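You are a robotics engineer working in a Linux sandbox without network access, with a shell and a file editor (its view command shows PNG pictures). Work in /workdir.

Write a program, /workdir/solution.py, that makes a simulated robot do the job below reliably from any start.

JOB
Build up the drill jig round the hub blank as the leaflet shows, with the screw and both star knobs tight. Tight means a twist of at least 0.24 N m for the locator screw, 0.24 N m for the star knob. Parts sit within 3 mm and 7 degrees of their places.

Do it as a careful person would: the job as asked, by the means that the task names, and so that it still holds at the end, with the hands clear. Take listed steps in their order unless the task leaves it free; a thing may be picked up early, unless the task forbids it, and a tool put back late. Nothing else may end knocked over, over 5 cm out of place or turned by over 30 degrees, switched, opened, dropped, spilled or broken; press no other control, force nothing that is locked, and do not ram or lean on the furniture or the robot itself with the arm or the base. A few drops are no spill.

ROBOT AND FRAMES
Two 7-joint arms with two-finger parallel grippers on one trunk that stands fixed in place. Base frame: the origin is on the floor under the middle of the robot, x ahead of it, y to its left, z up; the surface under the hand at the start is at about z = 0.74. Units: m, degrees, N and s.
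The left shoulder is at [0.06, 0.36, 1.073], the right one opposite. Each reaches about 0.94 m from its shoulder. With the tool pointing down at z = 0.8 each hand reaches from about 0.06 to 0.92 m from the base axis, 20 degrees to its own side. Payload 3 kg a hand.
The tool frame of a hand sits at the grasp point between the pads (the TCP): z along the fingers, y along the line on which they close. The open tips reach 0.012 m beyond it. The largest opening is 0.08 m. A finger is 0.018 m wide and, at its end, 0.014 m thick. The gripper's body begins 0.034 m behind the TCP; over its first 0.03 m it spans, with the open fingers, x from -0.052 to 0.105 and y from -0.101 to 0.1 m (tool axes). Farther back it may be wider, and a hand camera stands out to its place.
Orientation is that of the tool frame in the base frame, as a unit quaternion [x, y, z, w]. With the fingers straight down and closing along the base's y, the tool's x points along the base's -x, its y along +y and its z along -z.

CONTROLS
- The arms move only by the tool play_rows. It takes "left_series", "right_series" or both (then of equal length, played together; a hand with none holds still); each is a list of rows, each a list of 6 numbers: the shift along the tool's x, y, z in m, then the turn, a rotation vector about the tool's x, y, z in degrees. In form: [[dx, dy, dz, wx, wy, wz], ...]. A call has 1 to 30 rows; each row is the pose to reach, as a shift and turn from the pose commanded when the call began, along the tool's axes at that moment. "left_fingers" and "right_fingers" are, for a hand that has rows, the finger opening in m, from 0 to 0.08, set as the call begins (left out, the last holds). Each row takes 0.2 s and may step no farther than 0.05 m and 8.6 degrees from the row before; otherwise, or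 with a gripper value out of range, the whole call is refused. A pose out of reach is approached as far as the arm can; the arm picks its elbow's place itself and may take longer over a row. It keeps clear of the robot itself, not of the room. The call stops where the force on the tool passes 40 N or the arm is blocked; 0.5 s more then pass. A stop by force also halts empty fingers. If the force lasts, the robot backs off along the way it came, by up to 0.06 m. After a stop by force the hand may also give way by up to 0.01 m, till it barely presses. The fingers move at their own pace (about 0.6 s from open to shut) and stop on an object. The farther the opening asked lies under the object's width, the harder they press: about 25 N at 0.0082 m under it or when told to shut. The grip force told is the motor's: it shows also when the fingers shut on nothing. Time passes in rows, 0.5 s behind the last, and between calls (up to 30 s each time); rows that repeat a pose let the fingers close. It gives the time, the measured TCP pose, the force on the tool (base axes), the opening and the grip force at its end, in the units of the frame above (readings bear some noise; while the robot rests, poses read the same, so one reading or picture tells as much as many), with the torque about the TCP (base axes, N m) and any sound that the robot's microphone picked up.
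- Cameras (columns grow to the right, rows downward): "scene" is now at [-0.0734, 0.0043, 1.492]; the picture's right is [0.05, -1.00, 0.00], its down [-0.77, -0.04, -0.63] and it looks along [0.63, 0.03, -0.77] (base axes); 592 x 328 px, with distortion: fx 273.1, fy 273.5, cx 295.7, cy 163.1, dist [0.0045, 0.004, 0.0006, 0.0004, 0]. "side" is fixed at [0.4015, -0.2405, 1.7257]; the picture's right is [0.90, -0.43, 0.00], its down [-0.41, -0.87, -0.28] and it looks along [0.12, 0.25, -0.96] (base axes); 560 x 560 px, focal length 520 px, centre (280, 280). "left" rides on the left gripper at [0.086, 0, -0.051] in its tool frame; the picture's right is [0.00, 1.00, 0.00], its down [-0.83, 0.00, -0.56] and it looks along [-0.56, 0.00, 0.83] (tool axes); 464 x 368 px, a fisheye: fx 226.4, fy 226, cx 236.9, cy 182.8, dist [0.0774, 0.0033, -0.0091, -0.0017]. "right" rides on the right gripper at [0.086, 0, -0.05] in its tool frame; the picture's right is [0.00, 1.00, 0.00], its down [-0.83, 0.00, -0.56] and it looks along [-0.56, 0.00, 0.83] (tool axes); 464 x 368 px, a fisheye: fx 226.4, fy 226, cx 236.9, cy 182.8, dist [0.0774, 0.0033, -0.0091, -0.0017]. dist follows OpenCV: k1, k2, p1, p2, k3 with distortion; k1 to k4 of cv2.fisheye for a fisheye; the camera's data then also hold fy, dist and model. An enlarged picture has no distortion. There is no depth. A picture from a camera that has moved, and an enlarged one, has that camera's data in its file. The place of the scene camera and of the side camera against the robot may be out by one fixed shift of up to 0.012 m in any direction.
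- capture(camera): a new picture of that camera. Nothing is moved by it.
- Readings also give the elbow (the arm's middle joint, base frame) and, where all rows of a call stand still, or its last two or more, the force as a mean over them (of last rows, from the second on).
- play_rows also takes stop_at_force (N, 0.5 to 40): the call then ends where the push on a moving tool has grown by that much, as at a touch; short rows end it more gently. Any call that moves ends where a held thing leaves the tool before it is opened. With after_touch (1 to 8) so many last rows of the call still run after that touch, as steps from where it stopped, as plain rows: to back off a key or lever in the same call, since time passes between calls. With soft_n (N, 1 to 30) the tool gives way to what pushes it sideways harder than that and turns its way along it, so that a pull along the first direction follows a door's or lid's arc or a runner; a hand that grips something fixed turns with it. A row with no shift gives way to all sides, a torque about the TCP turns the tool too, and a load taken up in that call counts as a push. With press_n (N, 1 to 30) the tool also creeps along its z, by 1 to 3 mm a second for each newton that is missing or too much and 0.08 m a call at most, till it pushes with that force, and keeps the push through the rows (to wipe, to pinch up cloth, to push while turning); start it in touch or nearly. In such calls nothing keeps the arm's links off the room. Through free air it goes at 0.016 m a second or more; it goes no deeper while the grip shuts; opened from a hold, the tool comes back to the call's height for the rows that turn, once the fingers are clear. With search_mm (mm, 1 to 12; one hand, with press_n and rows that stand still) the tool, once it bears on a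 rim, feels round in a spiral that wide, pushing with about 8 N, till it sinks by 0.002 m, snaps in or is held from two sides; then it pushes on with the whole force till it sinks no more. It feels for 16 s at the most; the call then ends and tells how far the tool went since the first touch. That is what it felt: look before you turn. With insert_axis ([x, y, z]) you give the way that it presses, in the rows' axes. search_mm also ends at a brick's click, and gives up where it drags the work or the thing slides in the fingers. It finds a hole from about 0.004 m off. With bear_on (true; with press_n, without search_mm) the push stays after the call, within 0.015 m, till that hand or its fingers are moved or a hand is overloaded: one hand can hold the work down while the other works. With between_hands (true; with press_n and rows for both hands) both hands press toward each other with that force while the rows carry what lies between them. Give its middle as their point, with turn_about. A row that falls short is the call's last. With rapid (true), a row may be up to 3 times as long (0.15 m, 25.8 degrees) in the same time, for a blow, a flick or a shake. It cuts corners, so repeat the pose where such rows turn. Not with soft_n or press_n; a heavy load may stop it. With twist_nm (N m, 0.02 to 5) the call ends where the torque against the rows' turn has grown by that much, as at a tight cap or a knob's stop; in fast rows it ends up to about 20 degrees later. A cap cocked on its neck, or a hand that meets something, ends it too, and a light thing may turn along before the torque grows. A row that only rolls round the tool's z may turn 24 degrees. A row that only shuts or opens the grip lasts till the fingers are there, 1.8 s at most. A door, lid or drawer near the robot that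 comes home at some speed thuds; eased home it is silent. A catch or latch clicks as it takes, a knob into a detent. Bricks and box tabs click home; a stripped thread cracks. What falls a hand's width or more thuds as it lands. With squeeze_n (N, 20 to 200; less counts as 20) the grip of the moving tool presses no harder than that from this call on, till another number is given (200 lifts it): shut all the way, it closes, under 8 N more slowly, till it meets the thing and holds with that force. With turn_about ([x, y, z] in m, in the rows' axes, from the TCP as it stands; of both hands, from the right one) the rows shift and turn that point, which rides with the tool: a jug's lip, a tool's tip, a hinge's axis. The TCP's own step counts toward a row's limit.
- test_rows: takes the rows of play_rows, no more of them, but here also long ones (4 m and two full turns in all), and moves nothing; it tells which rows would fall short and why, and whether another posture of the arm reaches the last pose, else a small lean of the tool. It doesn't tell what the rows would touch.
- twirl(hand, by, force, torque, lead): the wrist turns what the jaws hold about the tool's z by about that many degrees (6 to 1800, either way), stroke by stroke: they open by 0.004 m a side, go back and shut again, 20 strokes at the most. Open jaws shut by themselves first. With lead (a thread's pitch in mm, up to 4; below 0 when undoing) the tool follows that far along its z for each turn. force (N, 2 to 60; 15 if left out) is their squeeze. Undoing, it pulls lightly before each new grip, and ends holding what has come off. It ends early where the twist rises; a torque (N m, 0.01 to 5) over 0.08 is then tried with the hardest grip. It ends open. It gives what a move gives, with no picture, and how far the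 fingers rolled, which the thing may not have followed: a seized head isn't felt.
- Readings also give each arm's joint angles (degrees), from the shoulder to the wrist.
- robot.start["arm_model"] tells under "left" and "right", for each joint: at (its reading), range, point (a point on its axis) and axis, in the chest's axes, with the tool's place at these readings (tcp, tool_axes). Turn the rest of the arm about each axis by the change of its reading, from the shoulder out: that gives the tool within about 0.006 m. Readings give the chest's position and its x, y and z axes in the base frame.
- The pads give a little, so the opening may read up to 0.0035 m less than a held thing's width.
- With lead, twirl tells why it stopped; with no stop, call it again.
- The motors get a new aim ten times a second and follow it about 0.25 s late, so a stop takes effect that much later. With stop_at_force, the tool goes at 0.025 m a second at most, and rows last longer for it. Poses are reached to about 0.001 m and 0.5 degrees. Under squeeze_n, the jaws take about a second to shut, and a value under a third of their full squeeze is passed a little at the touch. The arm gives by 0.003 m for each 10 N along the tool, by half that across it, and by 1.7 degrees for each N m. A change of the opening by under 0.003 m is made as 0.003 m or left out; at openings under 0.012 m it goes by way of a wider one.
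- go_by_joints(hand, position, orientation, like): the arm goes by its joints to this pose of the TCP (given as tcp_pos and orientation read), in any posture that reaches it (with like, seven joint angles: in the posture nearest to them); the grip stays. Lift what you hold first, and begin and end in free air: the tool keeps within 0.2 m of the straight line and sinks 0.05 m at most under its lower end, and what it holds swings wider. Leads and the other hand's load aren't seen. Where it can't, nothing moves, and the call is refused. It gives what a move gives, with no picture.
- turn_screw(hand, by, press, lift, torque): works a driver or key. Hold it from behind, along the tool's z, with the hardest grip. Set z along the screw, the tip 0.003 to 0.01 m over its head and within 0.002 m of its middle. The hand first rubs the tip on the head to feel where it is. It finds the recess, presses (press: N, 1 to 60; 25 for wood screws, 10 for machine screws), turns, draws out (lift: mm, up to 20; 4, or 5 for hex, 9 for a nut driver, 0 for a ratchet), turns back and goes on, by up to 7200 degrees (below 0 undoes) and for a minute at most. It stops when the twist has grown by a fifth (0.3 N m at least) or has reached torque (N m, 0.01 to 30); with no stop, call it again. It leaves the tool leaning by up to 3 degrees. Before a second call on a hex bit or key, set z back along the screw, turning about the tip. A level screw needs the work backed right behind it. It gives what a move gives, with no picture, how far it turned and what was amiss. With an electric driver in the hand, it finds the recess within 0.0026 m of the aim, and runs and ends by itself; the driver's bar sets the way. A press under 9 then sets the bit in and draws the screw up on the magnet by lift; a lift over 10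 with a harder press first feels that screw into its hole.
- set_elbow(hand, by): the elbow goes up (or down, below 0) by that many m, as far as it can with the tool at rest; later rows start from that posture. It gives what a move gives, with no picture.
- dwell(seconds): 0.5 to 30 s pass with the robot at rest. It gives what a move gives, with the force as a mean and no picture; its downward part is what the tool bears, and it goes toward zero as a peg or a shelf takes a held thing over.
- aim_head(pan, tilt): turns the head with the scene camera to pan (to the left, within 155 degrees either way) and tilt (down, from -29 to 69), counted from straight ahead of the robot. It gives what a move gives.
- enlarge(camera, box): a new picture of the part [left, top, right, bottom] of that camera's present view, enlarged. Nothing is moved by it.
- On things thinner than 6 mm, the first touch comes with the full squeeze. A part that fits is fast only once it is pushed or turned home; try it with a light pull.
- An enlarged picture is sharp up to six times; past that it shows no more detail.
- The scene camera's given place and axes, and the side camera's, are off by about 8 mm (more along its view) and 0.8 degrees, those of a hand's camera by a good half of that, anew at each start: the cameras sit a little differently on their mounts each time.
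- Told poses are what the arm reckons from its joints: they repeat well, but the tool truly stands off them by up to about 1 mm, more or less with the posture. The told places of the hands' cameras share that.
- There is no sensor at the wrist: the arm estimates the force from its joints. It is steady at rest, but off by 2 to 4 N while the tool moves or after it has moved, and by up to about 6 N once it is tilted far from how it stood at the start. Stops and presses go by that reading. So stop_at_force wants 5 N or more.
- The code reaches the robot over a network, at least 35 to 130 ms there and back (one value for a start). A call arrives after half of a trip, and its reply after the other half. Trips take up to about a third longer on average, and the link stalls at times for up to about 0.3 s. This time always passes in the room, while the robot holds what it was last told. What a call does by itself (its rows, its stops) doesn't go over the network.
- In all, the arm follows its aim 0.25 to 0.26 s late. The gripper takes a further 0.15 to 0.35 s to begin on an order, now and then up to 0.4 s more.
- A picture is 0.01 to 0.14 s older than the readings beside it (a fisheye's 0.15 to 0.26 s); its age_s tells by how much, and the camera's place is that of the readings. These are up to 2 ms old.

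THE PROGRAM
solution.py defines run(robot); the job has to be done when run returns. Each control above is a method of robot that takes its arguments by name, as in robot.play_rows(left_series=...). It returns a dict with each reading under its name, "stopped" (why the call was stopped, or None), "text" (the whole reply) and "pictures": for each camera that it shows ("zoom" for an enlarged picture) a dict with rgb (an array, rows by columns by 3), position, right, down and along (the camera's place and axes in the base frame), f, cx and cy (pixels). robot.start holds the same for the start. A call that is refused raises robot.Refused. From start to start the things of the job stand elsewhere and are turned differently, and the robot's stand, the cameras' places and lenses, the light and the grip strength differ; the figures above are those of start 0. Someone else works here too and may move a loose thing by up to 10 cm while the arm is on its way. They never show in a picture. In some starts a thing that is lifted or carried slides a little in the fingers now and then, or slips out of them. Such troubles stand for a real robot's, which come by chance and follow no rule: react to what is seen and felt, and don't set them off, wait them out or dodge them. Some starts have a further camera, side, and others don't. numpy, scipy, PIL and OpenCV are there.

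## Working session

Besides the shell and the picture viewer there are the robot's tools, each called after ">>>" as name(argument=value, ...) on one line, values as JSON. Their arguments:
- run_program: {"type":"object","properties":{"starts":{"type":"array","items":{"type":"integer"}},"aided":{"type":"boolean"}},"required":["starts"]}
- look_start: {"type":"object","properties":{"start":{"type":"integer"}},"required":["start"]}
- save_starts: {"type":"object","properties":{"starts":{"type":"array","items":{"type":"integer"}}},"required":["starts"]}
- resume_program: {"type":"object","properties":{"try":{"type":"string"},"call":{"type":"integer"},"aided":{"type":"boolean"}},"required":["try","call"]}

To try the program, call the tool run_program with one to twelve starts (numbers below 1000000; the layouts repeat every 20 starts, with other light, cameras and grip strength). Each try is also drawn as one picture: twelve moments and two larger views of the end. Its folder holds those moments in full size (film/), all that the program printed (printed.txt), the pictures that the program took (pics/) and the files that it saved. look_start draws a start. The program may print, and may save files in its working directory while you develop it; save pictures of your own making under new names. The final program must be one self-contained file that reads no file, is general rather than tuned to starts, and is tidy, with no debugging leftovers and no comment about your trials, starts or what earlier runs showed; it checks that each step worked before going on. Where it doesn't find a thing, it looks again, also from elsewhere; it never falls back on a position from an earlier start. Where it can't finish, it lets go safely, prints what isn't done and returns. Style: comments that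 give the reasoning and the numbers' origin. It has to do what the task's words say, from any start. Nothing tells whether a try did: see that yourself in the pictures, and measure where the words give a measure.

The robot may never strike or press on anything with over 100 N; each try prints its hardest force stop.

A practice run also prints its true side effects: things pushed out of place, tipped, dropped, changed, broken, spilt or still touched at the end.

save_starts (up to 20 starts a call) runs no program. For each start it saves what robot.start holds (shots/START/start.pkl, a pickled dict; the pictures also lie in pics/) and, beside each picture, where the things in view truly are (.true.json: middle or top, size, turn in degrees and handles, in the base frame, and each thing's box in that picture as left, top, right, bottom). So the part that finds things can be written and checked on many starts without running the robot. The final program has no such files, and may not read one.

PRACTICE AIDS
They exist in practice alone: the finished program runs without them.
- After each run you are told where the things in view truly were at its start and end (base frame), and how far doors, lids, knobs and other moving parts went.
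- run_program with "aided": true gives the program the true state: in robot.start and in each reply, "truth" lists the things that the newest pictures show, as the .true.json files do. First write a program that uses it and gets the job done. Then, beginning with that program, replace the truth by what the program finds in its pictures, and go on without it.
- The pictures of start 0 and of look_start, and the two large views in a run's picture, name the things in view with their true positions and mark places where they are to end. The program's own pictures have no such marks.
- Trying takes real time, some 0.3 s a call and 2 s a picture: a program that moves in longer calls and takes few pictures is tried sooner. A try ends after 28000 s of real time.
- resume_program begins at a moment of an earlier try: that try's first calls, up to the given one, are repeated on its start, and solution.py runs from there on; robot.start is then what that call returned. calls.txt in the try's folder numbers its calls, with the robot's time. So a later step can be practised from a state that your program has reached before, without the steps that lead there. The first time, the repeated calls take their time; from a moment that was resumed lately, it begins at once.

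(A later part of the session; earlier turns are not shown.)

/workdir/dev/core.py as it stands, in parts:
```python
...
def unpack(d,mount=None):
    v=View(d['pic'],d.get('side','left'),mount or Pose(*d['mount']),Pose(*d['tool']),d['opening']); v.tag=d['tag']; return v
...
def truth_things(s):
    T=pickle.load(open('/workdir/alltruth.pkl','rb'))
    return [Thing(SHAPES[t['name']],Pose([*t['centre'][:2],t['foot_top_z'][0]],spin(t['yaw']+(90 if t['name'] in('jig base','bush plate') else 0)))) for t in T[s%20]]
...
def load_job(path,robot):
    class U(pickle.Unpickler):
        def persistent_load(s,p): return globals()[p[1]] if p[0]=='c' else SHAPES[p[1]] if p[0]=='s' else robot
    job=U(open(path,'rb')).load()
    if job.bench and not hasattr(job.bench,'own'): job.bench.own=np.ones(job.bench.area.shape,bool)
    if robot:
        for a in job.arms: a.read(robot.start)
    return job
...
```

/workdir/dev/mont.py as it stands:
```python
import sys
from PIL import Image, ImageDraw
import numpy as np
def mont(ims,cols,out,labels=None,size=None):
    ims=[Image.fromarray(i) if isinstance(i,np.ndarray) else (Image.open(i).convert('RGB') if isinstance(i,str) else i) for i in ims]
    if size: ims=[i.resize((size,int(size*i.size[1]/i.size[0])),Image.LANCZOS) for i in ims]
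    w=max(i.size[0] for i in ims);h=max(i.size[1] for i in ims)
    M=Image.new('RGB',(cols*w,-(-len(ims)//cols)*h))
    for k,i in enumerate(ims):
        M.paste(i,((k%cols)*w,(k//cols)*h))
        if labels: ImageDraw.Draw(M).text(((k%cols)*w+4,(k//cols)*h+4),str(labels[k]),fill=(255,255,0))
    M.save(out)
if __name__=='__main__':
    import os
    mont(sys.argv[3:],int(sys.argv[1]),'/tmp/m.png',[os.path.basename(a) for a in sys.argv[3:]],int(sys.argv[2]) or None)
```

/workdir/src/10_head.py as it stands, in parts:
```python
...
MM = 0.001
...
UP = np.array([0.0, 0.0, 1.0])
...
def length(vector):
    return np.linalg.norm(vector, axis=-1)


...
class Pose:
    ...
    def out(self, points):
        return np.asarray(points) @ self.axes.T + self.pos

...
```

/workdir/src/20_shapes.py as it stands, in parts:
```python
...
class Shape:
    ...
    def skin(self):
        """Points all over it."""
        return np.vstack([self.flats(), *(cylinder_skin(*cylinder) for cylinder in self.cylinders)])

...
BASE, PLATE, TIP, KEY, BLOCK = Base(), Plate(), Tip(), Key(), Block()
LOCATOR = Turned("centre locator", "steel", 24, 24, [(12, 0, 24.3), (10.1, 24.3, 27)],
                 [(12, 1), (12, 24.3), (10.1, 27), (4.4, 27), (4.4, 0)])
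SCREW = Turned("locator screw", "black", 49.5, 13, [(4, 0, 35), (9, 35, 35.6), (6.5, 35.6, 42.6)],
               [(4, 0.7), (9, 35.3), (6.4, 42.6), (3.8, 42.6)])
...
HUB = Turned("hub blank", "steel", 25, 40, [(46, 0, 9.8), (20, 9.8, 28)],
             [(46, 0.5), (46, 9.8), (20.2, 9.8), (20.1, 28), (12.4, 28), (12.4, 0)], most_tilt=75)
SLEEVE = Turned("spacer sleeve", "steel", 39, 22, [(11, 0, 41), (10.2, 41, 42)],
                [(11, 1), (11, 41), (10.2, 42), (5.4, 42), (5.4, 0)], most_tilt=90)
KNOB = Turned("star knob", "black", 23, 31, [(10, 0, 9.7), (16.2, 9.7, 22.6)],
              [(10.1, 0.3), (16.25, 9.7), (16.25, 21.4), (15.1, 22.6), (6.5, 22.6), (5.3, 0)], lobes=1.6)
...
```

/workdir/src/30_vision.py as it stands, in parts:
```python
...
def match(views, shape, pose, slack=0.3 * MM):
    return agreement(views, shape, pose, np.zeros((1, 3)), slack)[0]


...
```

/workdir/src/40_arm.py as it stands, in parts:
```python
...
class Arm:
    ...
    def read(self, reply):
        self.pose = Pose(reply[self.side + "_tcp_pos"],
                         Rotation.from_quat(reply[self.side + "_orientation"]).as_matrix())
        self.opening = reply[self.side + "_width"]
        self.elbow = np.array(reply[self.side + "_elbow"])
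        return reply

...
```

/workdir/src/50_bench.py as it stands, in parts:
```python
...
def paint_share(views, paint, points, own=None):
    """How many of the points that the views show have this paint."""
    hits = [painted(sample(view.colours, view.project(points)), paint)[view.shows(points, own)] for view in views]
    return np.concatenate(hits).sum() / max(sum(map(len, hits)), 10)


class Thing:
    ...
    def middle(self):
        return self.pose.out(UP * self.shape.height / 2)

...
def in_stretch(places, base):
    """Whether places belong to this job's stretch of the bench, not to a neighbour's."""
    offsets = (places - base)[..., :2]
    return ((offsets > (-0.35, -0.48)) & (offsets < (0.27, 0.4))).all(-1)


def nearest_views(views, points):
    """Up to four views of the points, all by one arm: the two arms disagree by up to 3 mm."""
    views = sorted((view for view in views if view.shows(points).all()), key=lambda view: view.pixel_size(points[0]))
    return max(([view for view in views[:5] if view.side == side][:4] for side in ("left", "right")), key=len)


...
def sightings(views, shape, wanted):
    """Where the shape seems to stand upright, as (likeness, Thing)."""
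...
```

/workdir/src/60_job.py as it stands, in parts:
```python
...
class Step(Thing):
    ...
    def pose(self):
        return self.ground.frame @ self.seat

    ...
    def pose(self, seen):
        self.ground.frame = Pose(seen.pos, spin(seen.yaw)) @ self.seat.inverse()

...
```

>>> run_program(starts=[602,607,611,614], aided=true)

```text
start 602: the program ran to its end; ended at 2574 s after 1185 calls; force stops 0; side effects: none; picture: runs/021_start602/film.png
truly, at the start (base frame, m): jig base middle [0.685, -0.04, 0.783], turned -90.0 degrees; centre locator middle [0.778, -0.115, 0.753], turned 133.0 degrees; rest button middle [0.513, -0.328, 0.749], turned -9.0 degrees; rest button middle [0.481, -0.162, 0.749], turned 0.0 degrees; rest button middle [0.789, -0.023, 0.749], turned 56.0 degrees; hub blank middle [0.747, 0.127, 0.754], turned -103.0 degrees; bush plate middle [0.5, 0.105, 0.759], turned -90.0 degrees; spacer sleeve middle [0.413, 0.075, 0.761], turned -107.0 degrees; spacer sleeve middle [0.418, 0.003, 0.761], turned -116.0 degrees; large drill bush middle [0.805, -0.184, 0.751], turned -143.0 degrees; large drill bush middle [0.806, -0.272, 0.751], turned 47.0 degrees; small drill bush middle [0.59, -0.124, 0.751], turned 147.0 degrees; small drill bush middle [0.623, -0.31, 0.751], turned 95.0 degrees; locator screw middle [0.579, -0.056, 0.761], turned 36.0 degrees; star knob middle [0.526, -0.108, 0.751], turned 169.0 degrees; star knob middle [0.518, -0.036, 0.751], turned 85.0 degrees
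truly, at the end (base frame, m): jig base middle [0.683, -0.042, 0.783], turned -90.0 degrees; centre locator middle [0.684, -0.042, 0.77], turned 164.0 degrees; rest button middle [0.72, -0.042, 0.76], turned -69.0 degrees; rest button middle [0.456, -0.385, 0.749], turned 119.0 degrees; rest button middle [0.548, -0.48, 0.752], turned 93.0 degrees; hub blank middle [0.747, 0.127, 0.754], turned -103.0 degrees; bush plate middle [0.5, 0.105, 0.759], turned -90.0 degrees; spacer sleeve middle [0.413, 0.075, 0.761], turned -107.0 degrees; spacer sleeve middle [0.418, 0.003, 0.761], turned -116.0 degrees; large drill bush middle [0.805, -0.184, 0.751], turned -143.0 degrees; large drill bush middle [0.806, -0.272, 0.751], turned 47.0 degrees; small drill bush middle [0.625, -0.143, 0.751], turned -12.0 degrees; small drill bush middle [0.623, -0.31, 0.751], turned 95.0 degrees; locator screw middle [0.683, -0.042, 0.77], turned 21.0 degrees; star knob middle [0.526, -0.108, 0.751], turned 169.0 degrees; star knob middle [0.518, -0.036, 0.751], turned 85.0 degrees
Setback: no centre locator has been seen.
Setback: the centre locator is not where it was.
Setback: no hex key has been seen.
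Setback: injected drop of the hex key.
Setback: the key's block is not where it was.
Setback: injected drop of the rest button.
Setback: the rest button is not where it was.
Setback: the rest button is not where it was.
Setback: the rest button is not where it was.
Setback: the rest button is not seen in its seat.
Setback: the rest button has not stayed where it was put.
Setback: the rest button is not where it was.
Setback: the left arm was stopped: stopped in row 3 (left hand): the held thing left the tool; the commanded pose is now the measured one.
Not done: fit the rest button; fit the rest button; fit the hub blank; fit the spacer sleeve; fit the spacer sleeve; fit the bush plate; fit the star knob; fit the star knob; fit the large drill bush; fit the large drill bush; fit the small drill bush; fit the small drill bush.

start 607: the program ran to its end; ended at 2764 s after 1274 calls; force stops 0; side effects: none; picture: runs/021_start607/film.png
truly, at the start (base frame, m): jig base middle [0.535, 0.01, 0.783], turned -90.0 degrees; centre locator middle [0.632, 0.065, 0.753], turned 57.0 degrees; rest button middle [0.642, 0.149, 0.749], turned 81.0 degrees; rest button middle [0.352, 0.032, 0.749], turned -118.0 degrees; rest button middle [0.633, -0.014, 0.749], turned -26.0 degrees; hub blank middle [0.558, 0.182, 0.754], turned -78.0 degrees; bush plate middle [0.322, 0.244, 0.759], turned -122.0 degrees; spacer sleeve middle [0.397, -0.175, 0.761], turned 162.0 degrees; spacer sleeve middle [0.293, 0.088, 0.761], turned -42.0 degrees; large drill bush middle [0.579, -0.288, 0.751], turned 71.0 degrees; large drill bush middle [0.442, -0.053, 0.751], turned 60.0 degrees; small drill bush middle [0.474, -0.252, 0.751], turned 68.0 degrees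; small drill bush middle [0.303, -0.054, 0.751], turned -160.0 degrees; locator screw middle [0.565, 0.267, 0.761], turned 43.0 degrees; star knob middle [0.648, -0.072, 0.751], turned -140.0 degrees; star knob middle [0.391, -0.27, 0.751], turned -14.0 degrees
truly, at the end (base frame, m): jig base middle [0.534, 0.011, 0.783], turned -90.0 degrees; centre locator middle [0.534, 0.011, 0.77], turned -18.0 degrees; rest button middle [0.57, 0.011, 0.76], turned 142.0 degrees; rest button middle [0.516, -0.021, 0.76], turned 60.0 degrees; rest button middle [0.516, 0.041, 0.76], turned -75.0 degrees; hub blank middle [0.535, 0.01, 0.784], turned -97.0 degrees; bush plate middle [0.534, 0.011, 0.82], turned 90.0 degrees; spacer sleeve middle [0.535, -0.061, 0.781], turned -117.0 degrees; spacer sleeve middle [0.534, 0.083, 0.781], turned -61.0 degrees; large drill bush middle [0.509, 0.035, 0.814], turned 129.0 degrees; large drill bush middle [0.558, -0.013, 0.814], turned 156.0 degrees; small drill bush middle [0.558, 0.036, 0.814], turned 95.0 degrees; small drill bush middle [0.509, -0.014, 0.814], turned -175.0 degrees; locator screw middle [0.534, 0.011, 0.77], turned 6.0 degrees; star knob middle [0.535, -0.061, 0.825], turned -134.0 degrees; star knob middle [0.534, 0.083, 0.825], turned -3.0 degrees
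Setback: no centre locator has been seen.
Setback: injected drop of the centre locator.
Setback: injected drop of the locator screw.
Setback: no hex key has been seen.
Setback: injected drop of the hex key.
Setback: the key's block is not where it was.
Setback: injected drop of the rest button.
Setback: the right arm was stopped: stopped in row 9 (right hand): the held thing left the tool; the commanded pose is now the measured one.
Setback: the rest button is not where it was.
Setback: the rest button is not where it was.
Setback: injected drop of the spacer sleeve.
Setback: injected drop of the bush plate.
The jig is built.

start 611: the program ran to its end; ended at 3227 s after 1452 calls; force stops 0; side effects: none; picture: runs/021_start611/film.png
truly, at the start (base frame, m): jig base middle [0.635, 0.01, 0.783], turned -90.0 degrees; centre locator middle [0.486, 0.013, 0.753], turned -9.0 degrees; rest button middle [0.424, -0.121, 0.749], turned 113.0 degrees; rest button middle [0.729, 0.074, 0.749], turned 175.0 degrees; rest button middle [0.411, 0.022, 0.749], turned 90.0 degrees; hub blank middle [0.664, 0.194, 0.754], turned -177.0 degrees; bush plate middle [0.412, 0.159, 0.759], turned -77.0 degrees; spacer sleeve middle [0.614, -0.281, 0.761], turned -27.0 degrees; spacer sleeve middle [0.74, -0.045, 0.761], turned 99.0 degrees; large drill bush middle [0.725, -0.241, 0.751], turned -70.0 degrees; large drill bush middle [0.457, -0.195, 0.751], turned 96.0 degrees; small drill bush middle [0.567, 0.159, 0.751], turned 109.0 degrees; small drill bush middle [0.462, -0.065, 0.751], turned 48.0 degrees; locator screw middle [0.528, 0.043, 0.761], turned 64.0 degrees; star knob middle [0.538, -0.082, 0.751], turned -162.0 degrees; star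 knob middle [0.413, -0.037, 0.751], turned -4.0 degrees
truly, at the end (base frame, m): jig base middle [0.635, 0.01, 0.783], turned -90.0 degrees; centre locator middle [0.635, 0.009, 0.77], turned -172.0 degrees; rest button middle [0.617, -0.022, 0.76], turned -51.0 degrees; rest button middle [0.617, 0.041, 0.76], turned 131.0 degrees; rest button middle [0.67, 0.01, 0.76], turned -179.0 degrees; hub blank middle [0.636, 0.009, 0.784], turned 97.0 degrees; bush plate middle [0.412, 0.159, 0.759], turned -77.0 degrees; spacer sleeve middle [0.635, 0.082, 0.781], turned 4.0 degrees; spacer sleeve middle [0.74, -0.045, 0.761], turned 99.0 degrees; large drill bush middle [0.725, -0.241, 0.751], turned -70.0 degrees; large drill bush middle [0.457, -0.195, 0.751], turned 96.0 degrees; small drill bush middle [0.567, 0.159, 0.751], turned 109.0 degrees; small drill bush middle [0.461, -0.065, 0.751], turned 49.0 degrees; locator screw middle [0.635, 0.01, 0.77], turned 37.0 degrees; star knob middle [0.484, 0.239, 0.751], turned 179.0 degrees; star knob middle [0.413, -0.037, 0.751], turned -4.0 degrees
Setback: no centre locator has been seen.
Setback: the right arm was stopped: stopped in row 6 (right hand): the held thing left the tool; the commanded pose is now the measured one.
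Setback: the centre locator is not where it was.
Setback: the hand met something on its way to the centre locator.
Setback: the centre locator is not where it was.
Setback: injected drop of the rest button.
Setback: the fingers did not close on the rest button.
Setback: the rest button is not seen in its seat.
Setback: injected drop of the hub blank.
Setback: no spacer sleeve has been seen.
Setback: the spacer sleeve is not where it was.
Setback: the spacer sleeve is not where it was.
Setback: the spacer sleeve is not where it was.
Setback: the spacer sleeve is not where it was.
Setback: the spacer sleeve is not where it was.
Setback: the spacer sleeve is not where it was.
Setback: the hand met something on its way to the spacer sleeve.
Not done: fit the spacer sleeve; fit the bush plate; fit the star knob; fit the star knob; fit the large drill bush; fit the large drill bush; fit the small drill bush; fit the small drill bush.

start 614: the program ran to its end; ended at 259 s after 122 calls; force stops 24, the hardest at 50 N; side effects: none; picture: runs/021_start614/film.png
truly, at the start (base frame, m): jig base middle [0.535, -0.04, 0.783], turned -90.0 degrees; centre locator middle [0.318, -0.135, 0.753], turned -36.0 degrees; rest button middle [0.612, 0.085, 0.749], turned 135.0 degrees; rest button middle [0.479, -0.298, 0.749], turned 64.0 degrees; rest button middle [0.597, -0.318, 0.749], turned -52.0 degrees; hub blank middle [0.567, 0.204, 0.754], turned -62.0 degrees; bush plate middle [0.347, 0.113, 0.759], turned -91.0 degrees; spacer sleeve middle [0.441, 0.094, 0.761], turned 65.0 degrees; spacer sleeve middle [0.408, -0.126, 0.761], turned 174.0 degrees; large drill bush middle [0.41, -0.321, 0.751], turned 119.0 degrees; large drill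 bush middle [0.268, -0.161, 0.751], turned 28.0 degrees; small drill bush middle [0.638, 0.015, 0.751], turned -115.0 degrees; small drill bush middle [0.28, -0.068, 0.751], turned 162.0 degrees; locator screw middle [0.419, -0.016, 0.761], turned 178.0 degrees; star knob middle [0.355, -0.015, 0.751], turned -38.0 degrees; star knob middle [0.535, -0.355, 0.751], turned -111.0 degrees
truly, at the end (base frame, m): jig base middle [0.535, -0.04, 0.783], turned -90.0 degrees; centre locator middle [0.318, -0.135, 0.753], turned -36.0 degrees; rest button middle [0.612, 0.085, 0.749], turned 135.0 degrees; rest button middle [0.479, -0.298, 0.749], turned 64.0 degrees; rest button middle [0.597, -0.318, 0.749], turned -52.0 degrees; hub blank middle [0.567, 0.204, 0.754], turned -62.0 degrees; bush plate middle [0.347, 0.113, 0.759], turned -91.0 degrees; spacer sleeve middle [0.441, 0.094, 0.761], turned 65.0 degrees; spacer sleeve middle [0.408, -0.126, 0.761], turned 174.0 degrees; large drill bush middle [0.41, -0.321, 0.751], turned 119.0 degrees; large drill bush middle [0.268, -0.161, 0.751], turned 28.0 degrees; small drill bush middle [0.366, -0.33, 0.751], turned -83.0 degrees; small drill bush middle [0.28, -0.068, 0.751], turned 162.0 degrees; locator screw middle [0.419, -0.016, 0.761], turned 178.0 degrees; star knob middle [0.355, -0.015, 0.751], turned -38.0 degrees; star knob middle [0.535, -0.355, 0.751], turned -111.0 degrees
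Setback: the right arm was stopped: stopped in row 21 (right hand): the force on the tool passed its limit at 44 N (the readings are from after the stop); the commanded pose is now the measured one.
Setback: the right arm was stopped: stopped in row 8 (right hand): the force on the tool passed its limit at 48 N (the readings are from after the stop); the commanded pose is now the measured one.
Setback: the right arm was stopped: stopped in row 3 (right hand): the force on the tool passed its limit at 40 N (the readings are from after the stop); the commanded pose is now the measured one.
Setback: the right arm was stopped: stopped in row 3 (right hand): the force on the tool passed its limit at 40 N (the readings are from after the stop); the commanded pose is now the measured one.
Setback: the right arm was stopped: stopped in row 3 (right hand): the force on the tool passed its limit at 40 N (the readings are from after the stop); the commanded pose is now the measured one.
Setback: the right arm was stopped: stopped in row 4 (right hand): the force on the tool passed its limit at 40 N (the readings are from after the stop); the commanded pose is now the measured one.
Setback: th
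```

```bash
cd /workdir; cut -c1-260 runs/021_start614/log.txt | sed -n 1,75p; sed -n 55,85p runs/021_start614/calls.txt | cut -c1-220
```

```text
{'hex key': [0.31, None], 'centre locator': [None], 'locator screw': [0.79, None], 'rest button': [None, None, None], 'hub blank': [0.6, None], 'spacer sleeve': [None, None], 'bush plate': [None], 'star knob': [None, None], 'large drill bush': [None, 0.59, Non
== find_jig call 0 t 0 [ 32. -14.   9. 137.   3.  57.  39.] [ -6.  -3.   1. 134.   0.  50.  -5.]
   [0] find_jig fit 0.84 [([0.5318, -0.0446, 0.7463], np.float64(0.0))]
   [1] find_jig fit 0.66 [([0.5318, -0.0446, 0.7463], np.float64(-180.0))]
   >> set_elbow 9.8 None | left hand out of reach, approached as far as the arm can: row 1
   [2] calibrate fit 0.86 [([0.5354, -0.0345, 0.738], np.float64(-0.5))]
   [3] calibrate fit 0.88 [([0.5296, -0.0395, 0.7377], np.float64(-0.6))]
   [4] calibrate fit 0.91 [([0.5346, -0.0465, 0.738], np.float64(-0.6))]
   [5] calibrate fit 0.87 [([0.5298, -0.042, 0.7374], np.float64(-0.4))]
   [6] calibrate fit 0.93 [([0.5301, -0.043, 0.7383], np.float64(-0.6))]
   [7] calibrate fit 0.80 [([0.5309, -0.0365, 0.7376], np.float64(-0.5))]
   calibrated right True
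   [8] calibrate fit 0.85 [([0.5325, -0.0443, 0.7449], np.float64(0.1))]
   [9] calibrate fit 0.87 [([0.5322, -0.0377, 0.7447], np.float64(-0.0))]
   [10] calibrate fit 0.91 [([0.5395, -0.0368, 0.7447], np.float64(0.1))]
   [11] calibrate fit 0.86 [([0.5341, -0.0348, 0.7428], np.float64(-0.3))]
   [12] calibrate fit 0.92 [([0.5345, -0.0384, 0.7462], np.float64(0.2))]
   [13] calibrate fit 0.81 [([0.5309, -0.0407, 0.745], np.float64(0.0))]
   calibrated left True
== find_parts call 30 t 56.0 [ -3.  28.  48. 108. -25.  55.  26.] [-29. -41.   3. 159.   3.  62. -28.]
   >> set_elbow 71.3 None | left hand out of reach, approached as far as the arm can: row 1
   >> set_elbow 75.5 None | left hand out of reach, approached as far as the arm can: row 1
   >> set_elbow 88.5 None | right hand out of reach, approached as far as the arm can: row 1
   surveyed 14 lost None real 122
   identified 13 of 16 [('bush plat', 0.348, 0.112, 0.758, 0), ('hub blank', 0.569, 0.203, 0.753, 0), ('rest butt', 0.597, -0.319, 0.749, 0), ('rest butt', 0.479, -0.298, 0.75, 0), ('star knob', 0.356, -0.017, 0.753, 0), ('star knob', 0.535, -0.356, 0.752, 0),
== make_room call 58 t 91.0 [-20. -41.  -6. 159.  -4.  62. -22.] [  1. -40.  -3. 169.  -3.  51.  -0.]
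   take right ('small dri', 0.639, 0.014, 0.751, 0) hand [-0. -0.  0. 30.] tool [ 0.   0.  25.5] holdtilt 180 width 18.0 handicap 0.0
   [14] close_in fit 0.79 [([0.6382, 0.0141, 0.7396], np.float64(0.0))]
   [15] close_in fit 0.79 [([0.6384, 0.0145, 0.7396], np.float64(-0.0))]
   [16] close_in fit 0.69 [([0.6372, 0.0134, 0.7401], np.float64(0.0))]
   seized [ 0.2066  0.     25.3433] 179.9 0.0169
   set down small drill bush
   >> play_rows 141.2 stopped in row 21 (right hand): the force on the tool passed its limit at 44 N (the readings are from after the stop); the commanded pose is now the measured one | right joints allow a turn about the tool's z of: [170.0, -210.0] / stops s
Setback: the right arm was stopped: stopped in row 21 (right hand): the force on the tool passed its limit at 44 N (the readings are from after the stop); the commanded pose is now the measured one.
   set down small drill bush
   >> play_rows 146.3 stopped in row 8 (right hand): the force on the tool passed its limit at 48 N (the readings are from after the stop); the commanded pose is now the measured one | right joints allow a turn about the tool's z of: [170.0, -210.0] / stops so
Setback: the right arm was stopped: stopped in row 8 (right hand): the force on the tool passed its limit at 48 N (the readings are from after the stop); the commanded pose is now the measured one.
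   set down small drill bush
   >> play_rows 150.5 stopped in row 3 (right hand): the force on the tool passed its limit at 40 N (the readings are from after the stop); the commanded pose is now the measured one | right joints allow a turn about the tool's z of: [170.0, -210.0] / stops so
Setback: the right arm was stopped: stopped in row 3 (right hand): the force on the tool passed its limit at 40 N (the readings are from after the stop); the commanded pose is now the measured one.
   set down small drill bush
   >> play_rows 154.6 stopped in row 3 (right hand): the force on the tool passed its limit at 40 N (the readings are from after the stop); the commanded pose is now the measured one | right joints allow a turn about the tool's z of: [170.0, -210.0] / stops so
Setback: the right arm was stopped: stopped in row 3 (right hand): the force on the tool passed its limit at 40 N (the readings are from after the stop); the commanded pose is now the measured one.
   set down small drill bush
   >> play_rows 158.6 stopped in row 3 (right hand): the force on the tool passed its limit at 40 N (the readings are from after the stop); the commanded pose is now the measured one | right joints allow a turn about the tool's z of: [170.0, -210.0] / stops so
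Setback: the right arm was stopped: stopped in row 3 (right hand): the force on the tool passed its limit at 40 N (the readings are from after the stop); the commanded pose is now the measured one.
   set down small drill bush
   >> play_rows 162.7 stopped in row 4 (right hand): the force on the tool passed its limit at 40 N (the readings are from after the stop); the commanded pose is now the measured one | right joints allow a turn about the tool's z of: [170.0, -210.0] / stops so
Setback: the right arm was stopped: stopped in row 4 (right hand): the force on the tool passed its limit at 40 N (the readings are from after the stop); the commanded pose is now the measured one.
   set down small drill bush
   >> play_rows 166.7 stopped in row 3 (right hand): the force on the tool passed its limit at 40 N (the readings are from after the stop); the commanded pose is now the measured one | right joints allow a turn about the tool's z of: [170.0, -210.0] / stops so
Setback: the right arm was stopped: stopped in row 3 (right hand): the force on the tool passed its limit at 40 N (the readings are from after the stop); the commanded pose is now the measured one.
   set down small drill bush
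   >> play_rows 171.4 stopped in row 5 (right hand): the force on the tool passed its limit at 47 N (the readings are from after the stop); the commanded pose is now the measured one | right joints allow a turn about the tool's z of: [180.0, -200.0] / stops so
Setback: the right arm was stopped: stopped in row 5 (right hand): the force on the tool passed its limit at 47 N (the readings are from after the stop); the commanded pose is now the measured one.
== fit centre locator call 83 t 173.1 [-20. -41.  -6. 159.  -4.  62. -22.] [-16.   7.  26. 154.   8.  30. -54.]
   set down small drill bush
   >> play_rows 176.2 stopped in row 7 (right hand): the force on the tool passed its limit at 41 N (the readings are from after the stop); the commanded pose is now the measured one | right joints allow a turn about the tool's z of: [180.0, -200.0] / stops so
Setback: the right arm was stopped: stopped in row 7 (right hand): the force on the tool passed its limit at 41 N (the readings are from after the stop); the commanded pose is now the measured one.
   set down small drill bush
   >> play_rows 180.3 stopped in row 4 (right hand): the force on the tool passed its limit at 40 N (the readings are from after the stop); the commanded pose is now the measured one | right joints allow a turn about the tool's z of: [180.0, -200.0] / stops so
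Setback: the right arm was stopped: stopped in row 4 (right hand): the force on the tool passed its limit at 40 N (the readings are from after the stop); the commanded pose is now the measured one.
   set down small drill bush
   >> play_rows 184.6 stopped in row 3 (right hand): the force on the tool passed its limit at 40 N (the readings are from after the stop); the commanded pose is now the measured one | right joints allow a turn about the tool's z of: [180.0, -150.0] / stops so
Setback: the right arm was stopped: stopped in row 3 (right hand): the force on the tool passed its limit at 40 N (the readings are from after the stop); the commanded pose is now the measured one.
   set down small drill bush
   >> play_rows 188.9 stopped in row 3 (right hand): the force on the tool passed its limit at 40 N (the readings are from after the stop); the commanded pose is now the measured one | right joints allow a turn about the tool's z of: [180.0, -200.0] / stops so
Setback: the right arm was stopped: stopped in row 3 (right hand): the force on the tool passed its limit at 40 N (the readings are from after the stop); the commanded pose is now the measured one.
   set down small drill bush
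   >> play_rows 193.2 stopped in row 3 (right hand): the force on the tool passed its limit at 40 N (the readings are from after the stop); the commanded pose is now the measured one | right joints allow a turn about the tool's z of: [180.0, -200.0] / stops so
Setback: the right arm was stopped: stopped in row 3 (right hand): the force on the tool passed its limit at 40 N (the readings are from after the stop); the commanded pose is now the measured one.
   set down small drill bush
   >> play_rows 197.8 stopped in row 5 (right hand): the force on the tool passed its limit at 41 N (the readings are from after the stop); the commanded pose is now the measured one | right joints allow a turn about the tool's z of: [190.0, -200.0] / stops so
Setback: the right arm was stopped: stopped in row 5 (right hand): the force on the tool passed its limit at 41 N (the readings are from after the stop); the commanded pose is now the measured one.
   set down small drill bush
55 88.5 s set_elbow
56 88.6 s enlarge
57 91.0 s play_rows
58 91.1 s enlarge
59 125.6 s play_rows
60 125.7 s enlarge
61 128.7 s play_rows
62 128.8 s enlarge
63 130.8 s play_rows
64 130.9 s enlarge
65 132.3 s play_rows
66 133.6 s play_rows
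67 135.0 s play_rows
68 141.2 s play_rows
69 143.0 s play_rows
70 146.3 s play_rows
71 148.2 s play_rows
72 150.5 s play_rows
73 152.3 s play_rows
74 154.6 s play_rows
75 156.2 s play_rows
76 158.6 s play_rows
77 160.2 s play_rows
78 162.7 s play_rows
79 164.3 s play_rows
80 166.7 s play_rows
81 168.6 s play_rows
82 171.4 s play_rows
83 173.1 s play_rows
84 176.2 s play_rows
85 177.8 s play_rows
```

View /workdir/runs/021_start614/film.png

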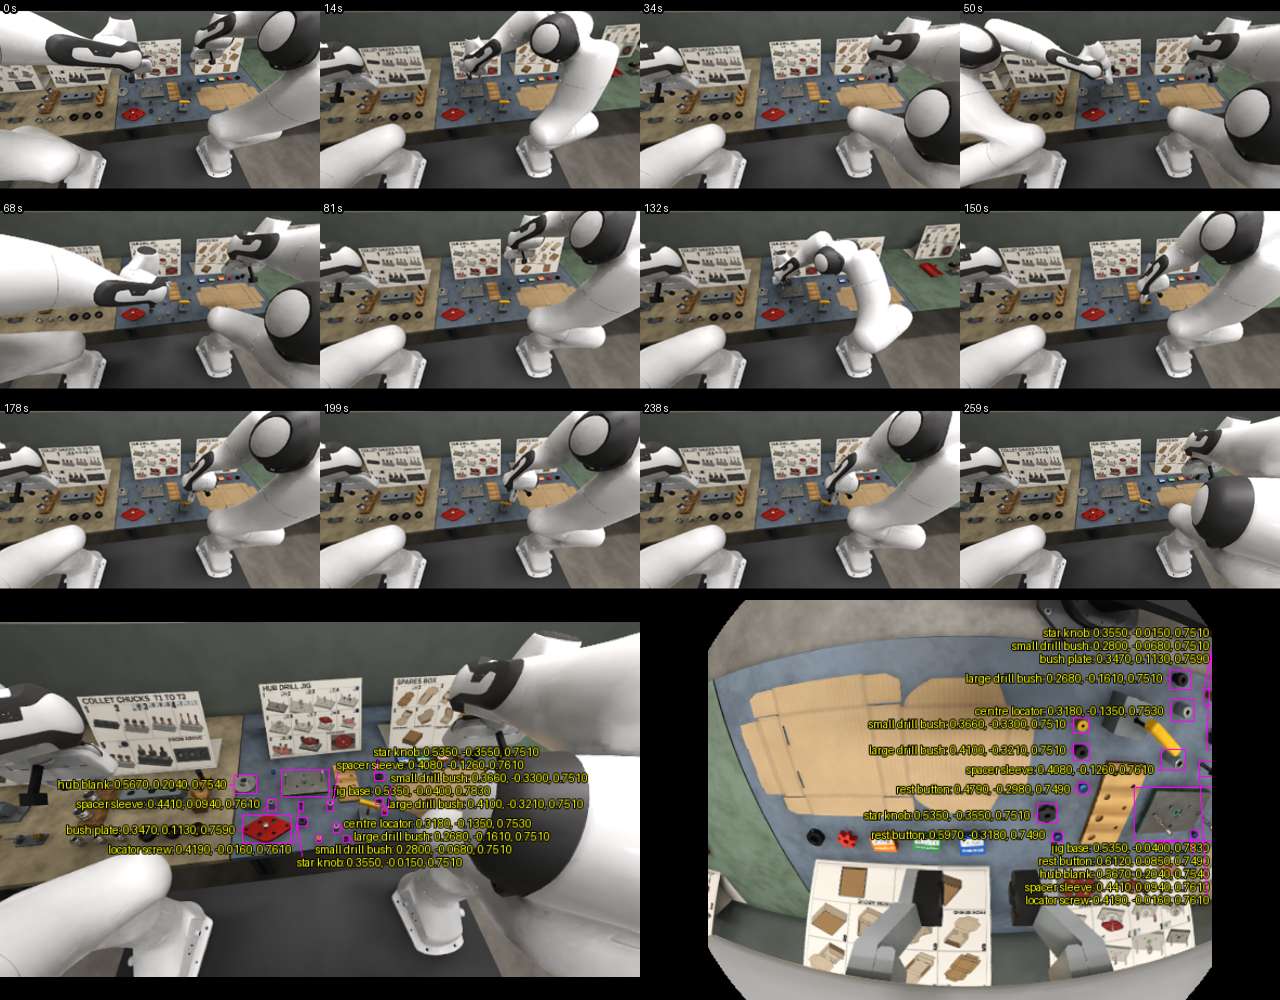

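```bash
cd /workdir && grep -h "identified" runs/021_*/log.txt | cut -c1-60 | head -5; grep -m1 "identified" runs/021_start614/log.txt | tr ')' '\n' | cut -c1-60; diff <(sed -n '/^def sightings/,/^class Bench/p' dev/src_019/50_bench.py) <(sed -n '/^def likeness/,/^def likely_places/p' src/50_bench.py)
```

```text
   identified 14 of 16 [('bush plat', 0.499, 0.104, 0.757, 0
   identified 0 of 1 []
   identified 0 of 1 []
   identified 1 of 1 [('centre lo', 0.777, -0.115, 0.755, 0)
   identified 0 of 1 []
   identified 13 of 16 [('bush plat', 0.348, 0.112, 0.758, 0
, ('hub blank', 0.569, 0.203, 0.753, 0
, ('rest butt', 0.597, -0.319, 0.749, 0
, ('rest butt', 0.479, -0.298, 0.75, 0
, ('star knob', 0.356, -0.017, 0.753, 0
, ('star knob', 0.535, -0.356, 0.752, 0
, ('small dri', 0.639, 0.014, 0.751, 0
, ('large dri', 0.269, -0.163, 0.751, 0
, ('locator s', 0.419, -0.018, 0.762, 0
, ('rest butt', 0.614, 0.083, 0.749, 0
, ('small dri', 0.281, -0.07, 0.75, 0
, ('centre lo', 0.318, -0.136, 0.753, 0
, ('spacer sl', 0.409, -0.128, 0.76, 0
]
1,21c1,30
< def sightings(views, shape, rest, floor, wanted):
<     """Where the shape seems to rest in this way on a floor (level, paint, thing or None), as (score, Thing)."""
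<     height, ground, owner = floor
<     if owner and ground == shape.paint:  # steel on steel makes no patch, so every place is tried
<         places = owner.pose.out(grid(steps(0.06, 20 * MM), steps(0.08, 20 * MM), [0]))
<     else:
<         places = blobs(views, shape.paint, height + rest.out(UP * shape.blob_height)[2],
<                        0.8 * shape.radius, 4.5 * shape.radius)
<     around = ring(max(shape.radius, shape.blob_height * rest.lying) + 8 * MM, 0)[0]
<     for place in places:
<         place = np.r_[place[:2], height]
<         part = Thing(shape, rest.moved(place))
<         seeing = nearest_views(views, part.pose, shape)
<         if not seeing or not wanted(place) or owner and owner.gap_to(place) > 5 * MM:
<             continue
<         # The leaflet's drawings look like parts, but they have no such floor round them.
<         if paint_share(seeing, ground, place + around) > 0.15:
<             part.pose = locate(seeing, shape, part.pose, 12 * MM, deviations(5 * MM, 2 * MM, 0.01, 10),
<                                shape.looks(rest))[0]
<             colour = min(paint_share(seeing, shape.paint, part.skin(), shape) / 0.6, 1)
<             yield match(seeing, shape, part.pose, 0.7 * MM) * colour, part
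---
> def likeness(views, part):
>     """How well a part matches the views, in its edges and its paint."""
>     colour = min(paint_share(views, part.shape.paint, part.skin(), part.shape) / 0.6, 1)
>     return match(views, *part, 0.7 * MM) * colour
> 
> 
> def best_fit(views, shape, poses):
>     """The pose that matches the views best, as (likeness, Thing)."""
>     return max(((likeness(views, Thing(shape, pose)), Thing(shape, pose)) for pose in poses), key=lambda fit: fit[0])
> 
> 
> def still_there(views, part):
>     seeing = nearest_views(views, part.middle[None])
>     if not seeing:
>         return False
>     pose = locate(seeing, *part, 4 * MM, deviations(2 * MM, 2 * MM, 0.01, 2))[0]
>     return likeness(seeing, Thing(part.shape, pose)) > 0.35
> 
> 
> def sightings(views, shape, wanted):
>     """Where the shape seems to stand upright, as (likeness, Thing)."""
>     for floor, ground in ((TABLE, "bench"), (TABLE + 5 * MM, "wood")):  # in the tray's holes, or on card
>         for place in blobs(views, shape.paint, floor + shape.heart[2], 0.8 * shape.radius, 4.5 * shape.radius):
>             pose = Pose(place - shape.heart)
>             seeing = nearest_views(views, pose.out([UP * shape.height / 2, UP * shape.height]))
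>             # The leaflet's drawings look like parts, but they have no such floor round them.
>             around = pose.out(ring(shape.radius + 8 * MM, 0)[0])
>             if seeing and wanted(pose.pos) and paint_share(seeing, ground, around) > 0.15:
>                 pose = locate(seeing, shape, pose, 12 * MM, deviations(5 * MM, 2 * MM, 0.01, 10), shape.search_yaws)[0]
>                 yield likeness(seeing, Thing(shape, pose)), Thing(shape, pose)
25c34
<     """Finds the missing shapes: the best sightings that no other thing explains."""
---
>     """Finds those of the missing shapes that stand upright: the best sightings that no other thing explains."""
27c36
<         return inside(place) and all(thing.gap_to(place, place[2]) > 6 * MM for thing in [*known, *found])
---
>         return inside(place) and all(thing.gap_to(place) > 6 * MM for thing in [*known, *found])
30,43c39,45
<     # Large things go first, since their bores and knobs look like small parts.
<     for large in (True, False):
<         options, low = [], [(TABLE, "bench", None), (TABLE + 5 * MM, "wood", None)]  # in the tray's holes, or on card
<         raised = [(TABLE + TRAY, "wood", None)] + [(thing.pose.pos[2] + thing.shape.deck, thing.shape.paint, thing)
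<                                                    for thing in [*known, *found] if thing.shape.deck]
<         # What does not plainly stand on the bench may have fallen over, or onto something.
<         for rests, floors, least in ((slice(1), low, 0.5), (slice(1, None), low, 0.5), (slice(None), raised, 0.3)):
<             for shape in dict.fromkeys(shape for shape in missing if (shape.radius > 30 * MM) == large):
<                 for rest, floor in itertools.product(shape.rests[rests], floors):
<                     options += sightings(views, shape, rest, floor, vacant)
<             for score, thing in sorted(options, key=lambda option: -option[0]):
<                 if score > least and thing.shape in missing and vacant(thing.foot):
<                     found.append(thing)
<                     missing.remove(thing.shape)
---
>     for large in (True, False):  # large things go first, since their bores and knobs look like small parts
>         options = [option for shape in dict.fromkeys(missing) if (shape.radius > 30 * MM) == large
>                    for option in sightings(views, shape, vacant)]
>         for score, thing in sorted(options, key=lambda option: -option[0]):
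>             if score > 0.5 and thing.shape in missing and vacant(thing.pose.pos):
>                 found.append(thing)
>                 missing.remove(thing.shape)
47c49
< class Bench:
---
> def likely_places(views, shape, bench, known):
```

```bash
cd /workdir && cat > /tmp/c.py <<'EOF'
exec(open('/workdir/dev/core.py').read())
for run in sys.argv[1:]:
    f=sorted(glob.glob(f'/workdir/runs/{run}/survey*.pkl'))[0]
    V=[unpack(d) for d in pickle.load(open(f,'rb'))]; job=load_job(f[:-3]+'job',None)
    T=truth_things(int(run[-3:]))
    for shape in (KEY,LOCATOR,SLEEVE,SCREW,HUB,KNOB):
        for sc,t in sightings(V,shape,lambda p:in_stretch(p,job.base.pose.pos)):
            d=min([length((t.middle-x.pose.pos)[:2]) for x in T if x.shape is shape],default=0)
            if d<8*MM or sc>0.4:
                vs=nearest_views(V,t.pose.out([UP*shape.height/2,UP*shape.height]))
                print(run,shape.name,t.middle.round(3),f'd {d/MM:.0f} like {sc:.2f} match {match(vs,*t,0.7*MM):.2f} paint {paint_share(vs,shape.paint,t.skin(),shape):.2f}',len(vs))
EOF
(OMP_NUM_THREADS=1 python3 /tmp/c.py 021_start614 021_start602 > /tmp/c1.txt &) ; OMP_NUM_THREADS=1 python3 /tmp/c.py 021_start607 021_start611; sleep 5; cat /tmp/c1.txt
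```

```text
021_start607 hex key [ 0.31  -0.205  0.798] d 0 like 0.24 match 0.31 paint 0.53 3
021_start607 hex key [ 0.312 -0.198  0.794] d 0 like 0.44 match 0.47 paint 0.57 3
021_start607 centre locator [0.633 0.064 0.752] d 1 like 0.47 match 0.64 paint 0.45 4
021_start607 centre locator [0.633 0.064 0.752] d 1 like 0.48 match 0.64 paint 0.45 4
021_start607 centre locator [0.633 0.064 0.752] d 1 like 0.48 match 0.64 paint 0.45 4
021_start607 centre locator [0.633 0.064 0.752] d 1 like 0.48 match 0.64 paint 0.45 4
021_start607 spacer sleeve [0.293 0.088 0.759] d 1 like 0.45 match 0.72 paint 0.42 2
021_start607 spacer sleeve [0.293 0.088 0.759] d 1 like 0.45 match 0.72 paint 0.42 2
021_start607 spacer sleeve [ 0.397 -0.176  0.761] d 1 like 0.55 match 0.74 paint 0.44 4
021_start607 spacer sleeve [ 0.397 -0.176  0.761] d 1 like 0.55 match 0.74 paint 0.44 4
021_start607 spacer sleeve [ 0.397 -0.176  0.761] d 1 like 0.55 match 0.74 paint 0.44 4
021_start607 spacer sleeve [0.293 0.088 0.759] d 1 like 0.43 match 0.72 paint 0.42 2
021_start607 spacer sleeve [ 0.397 -0.176  0.761] d 1 like 0.55 match 0.74 paint 0.44 4
021_start607 spacer sleeve [ 0.397 -0.176  0.761] d 1 like 0.55 match 0.74 paint 0.44 4
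021_start607 locator screw [0.565 0.266 0.76 ] d 1 like 0.69 match 0.69 paint 0.78 4
021_start607 locator screw [0.56  0.265 0.764] d 5 like 0.43 match 0.43 paint 0.70 4
021_start607 locator screw [0.565 0.266 0.76 ] d 1 like 0.69 match 0.69 paint 0.78 4
021_start607 hub blank [0.558 0.182 0.752] d 0 like 0.68 match 0.68 paint 0.87 4
021_start607 star knob [ 0.649 -0.073  0.751] d 2 like 0.63 match 0.63 paint 0.91 3
021_start607 star knob [ 0.649 -0.073  0.751] d 2 like 0.63 match 0.63 paint 0.91 3
021_start607 star knob [ 0.649 -0.073  0.751] d 2 like 0.63 match 0.63 paint 0.91 3
021_start607 star knob [ 0.391 -0.271  0.752] d 1 like 0.71 match 0.71 paint 0.79 4
021_start607 star knob [ 0.648 -0.076  0.751] d 5 like 0.28 match 0.28 paint 0.88 3
021_start611 hex key [ 0.476 -0.261  0.798] d 0 like 0.45 match 0.48 paint 0.55 4
021_start611 centre locator [0.486 0.013 0.753] d 0 like 0.44 match 0.67 paint 0.39 3
021_start611 centre locator [0.486 0.013 0.753] d 0 like 0.44 match 0.67 paint 0.39 3
021_start611 centre locator [0.486 0.013 0.753] d 0 like 0.44 match 0.67 paint 0.39 3
021_start611 spacer sleeve [ 0.739 -0.045  0.761] d 1 like 0.40 match 0.69 paint 0.35 3
021_start611 spacer sleeve [ 0.613 -0.28   0.761] d 1 like 0.51 match 0.70 paint 0.44 4
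021_start611 spacer sleeve [ 0.613 -0.28   0.761] d 1 like 0.51 match 0.70 paint 0.44 4
021_start611 spacer sleeve [ 0.613 -0.28   0.761] d 1 like 0.51 match 0.70 paint 0.44 4
021_start611 spacer sleeve [ 0.739 -0.045  0.761] d 1 like 0.40 match 0.69 paint 0.35 3
021_start611 spacer sleeve [ 0.613 -0.28   0.761] d 1 like 0.51 match 0.70 paint 0.44 4
021_start611 spacer sleeve [ 0.613 -0.28   0.761] d 1 like 0.51 match 0.70 paint 0.44 4
021_start611 spacer sleeve [ 0.613 -0.28   0.761] d 1 like 0.51 match 0.70 paint 0.44 4
021_start611 spacer sleeve [ 0.613 -0.281  0.761] d 1 like 0.51 match 0.70 paint 0.44 4
021_start611 spacer sleeve [ 0.619 -0.28   0.762] d 5 like 0.16 match 0.24 paint 0.39 4
021_start611 locator screw [0.528 0.043 0.762] d 1 like 0.76 match 0.76 paint 0.91 4
021_start611 locator screw [0.528 0.043 0.762] d 1 like 0.76 match 0.76 paint 0.91 4
021_start611 locator screw [0.528 0.043 0.762] d 1 like 0.76 match 0.76 paint 0.91 4
021_start611 hub blank [0.664 0.194 0.753] d 0 like 0.67 match 0.67 paint 0.74 4
021_start611 hub blank [0.664 0.198 0.755] d 4 like 0.37 match 0.37 paint 0.73 4
021_start611 star knob [ 0.537 -0.081  0.75 ] d 2 like 0.65 match 0.65 paint 0.83 3
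021_start611 star knob [ 0.537 -0.081  0.75 ] d 2 like 0.65 match 0.65 paint 0.83 3
021_start611 star knob [ 0.413 -0.037  0.753] d 0 like 0.78 match 0.78 paint 0.70 2
021_start611 star knob [ 0.413 -0.037  0.753] d 0 like 0.78 match 0.78 paint 0.70 2
021_start614 hex key [ 0.345 -0.254  0.797] d 0 like 0.27 match 0.34 paint 0.50 3
021_start614 hex key [ 0.347 -0.248  0.796] d 0 like 0.45 match 0.47 paint 0.57 3
021_start614 centre locator [ 0.318 -0.136  0.753] d 1 like 0.56 match 0.64 paint 0.52 2
021_start614 centre locator [ 0.318 -0.136  0.753] d 1 like 0.56 match 0.64 paint 0.52 2
021_start614 centre locator [ 0.318 -0.136  0.753] d 1 like 0.56 match 0.64 paint 0.52 2
021_start614 centre locator [ 0.318 -0.136  0.753] d 1 like 0.56 match 0.64 paint 0.52 2
021_start614 spacer sleeve [0.441 0.093 0.761] d 1 like 0.44 match 0.64 paint 0.41 4
021_start614 spacer sleeve [0.441 0.093 0.761] d 1 like 0.44 match 0.64 paint 0.41 4
021_start614 spacer sleeve [ 0.409 -0.128  0.76 ] d 2 like 0.53 match 0.71 paint 0.45 2
021_start614 spacer sleeve [0.441 0.093 0.761] d 1 like 0.44 match 0.65 paint 0.41 4
021_start614 spacer sleeve [ 0.409 -0.128  0.76 ] d 2 like 0.53 match 0.71 paint 0.45 2
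021_start614 spacer sleeve [0.441 0.093 0.761] d 1 like 0.44 match 0.65 paint 0.41 4
021_start614 spacer sleeve [0.441 0.093 0.761] d 1 like 0.44 match 0.64 paint 0.41 4
021_start614 spacer sleeve [ 0.409 -0.128  0.76 ] d 2 like 0.53 match 0.71 paint 0.45 2
021_start614 spacer sleeve [ 0.409 -0.128  0.76 ] d 2 like 0.53 match 0.71 paint 0.45 2
021_start614 spacer sleeve [0.442 0.093 0.76 ] d 1 like 0.42 match 0.63 paint 0.40 4
021_start614 locator screw [ 0.419 -0.018  0.762] d 2 like 0.65 match 0.65 paint 0.84 3
021_start614 locator screw [ 0.419 -0.018  0.762] d 2 like 0.65 match 0.65 paint 0.84 3
021_start614 hub blank [0.569 0.203 0.753] d 2 like 0.60 match 0.60 paint 0.86 4
021_start614 star knob [ 0.357 -0.016  0.752] d 2 like 0.68 match 0.70 paint 0.71 3
021_start614 star knob [ 0.356 -0.017  0.753] d 2 like 0.72 match 0.72 paint 0.72 3
021_start614 star knob [ 0.535 -0.356  0.752] d 1 like 0.71 match 0.71 paint 0.85 4
021_start614 star knob [ 0.535 -0.356  0.752] d 1 like 0.71 match 0.71 paint 0.85 4
021_start614 star knob [ 0.535 -0.356  0.752] d 1 like 0.71 match 0.71 paint 0.85 4
021_start602 hex key [ 0.47  -0.23   0.798] d 0 like 0.26 match 0.30 paint 0.51 3
021_start602 hex key [ 0.469 -0.223  0.798] d 0 like 0.45 match 0.51 paint 0.54 3
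021_start602 centre locator [ 0.777 -0.114  0.753] d 1 like 0.41 match 0.56 paint 0.44 3
021_start602 centre locator [ 0.777 -0.114  0.753] d 1 like 0.41 match 0.56 paint 0.44 3
021_start602 centre locator [ 0.777 -0.114  0.753] d 1 like 0.41 match 0.56 paint 0.44 3
021_start602 centre locator [ 0.777 -0.114  0.753] d 1 like 0.41 match 0.56 paint 0.44 3
021_start602 centre locator [ 0.777 -0.114  0.753] d 1 like 0.41 match 0.56 paint 0.44 3
021_start602 spacer sleeve [0.418 0.002 0.759] d 0 like 0.55 match 0.73 paint 0.45 3
021_start602 spacer sleeve [0.413 0.074 0.76 ] d 1 like 0.50 match 0.71 paint 0.43 4
021_start602 spacer sleeve [0.412 0.079 0.761] d 4 like 0.20 match 0.26 paint 0.37 4
021_start602 spacer sleeve [0.418 0.002 0.759] d 0 like 0.54 match 0.73 paint 0.44 3
021_start602 spacer sleeve [0.413 0.074 0.76 ] d 1 like 0.50 match 0.71 paint 0.43 4
021_start602 spacer sleeve [0.418 0.002 0.759] d 0 like 0.54 match 0.73 paint 0.44 3
021_start602 spacer sleeve [0.413 0.074 0.76 ] d 1 like 0.51 match 0.71 paint 0.43 4
021_start602 spacer sleeve [0.418 0.002 0.759] d 0 like 0.54 match 0.73 paint 0.44 3
021_start602 locator screw [ 0.579 -0.057  0.761] d 1 like 0.70 match 0.70 paint 0.78 3
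021_start602 locator screw [ 0.579 -0.057  0.761] d 1 like 0.70 match 0.70 paint 0.78 3
021_start602 locator screw [ 0.579 -0.057  0.762] d 2 like 0.45 match 0.69 paint 0.78 3
021_start602 locator screw [ 0.579 -0.057  0.761] d 1 like 0.70 match 0.70 paint 0.78 3
021_start602 locator screw [0.413 0.074 0.762] d 211 like 0.40 match 0.49 paint 0.42 4
021_start602 locator screw [ 0.579 -0.057  0.761] d 1 like 0.70 match 0.70 paint 0.78 3
021_start602 locator screw [0.413 0.074 0.762] d 211 like 0.40 match 0.49 paint 0.42 4
021_start602 locator screw [ 0.579 -0.057  0.761] d 1 like 0.70 match 0.70 paint 0.78 3
021_start602 hub blank [0.747 0.126 0.753] d 1 like 0.65 match 0.65 paint 0.86 4
021_start602 star knob [ 0.517 -0.036  0.752] d 1 like 0.73 match 0.73 paint 0.66 3
021_start602 star knob [ 0.524 -0.107  0.753] d 1 like 0.61 match 0.61 paint 0.68 3
021_start602 star knob [ 0.524 -0.107  0.754] d 1 like 0.60 match 0.60 paint 0.68 3
021_start602 star knob [ 0.517 -0.036  0.752] d 1 like 0.72 match 0.72 paint 0.67 3
021_start602 star knob [ 0.524 -0.107  0.754] d 1 like 0.60 match 0.60 paint 0.68 3
021_start602 star knob [ 0.517 -0.036  0.752] d 1 like 0.73 match 0.73 paint 0.67 3
```

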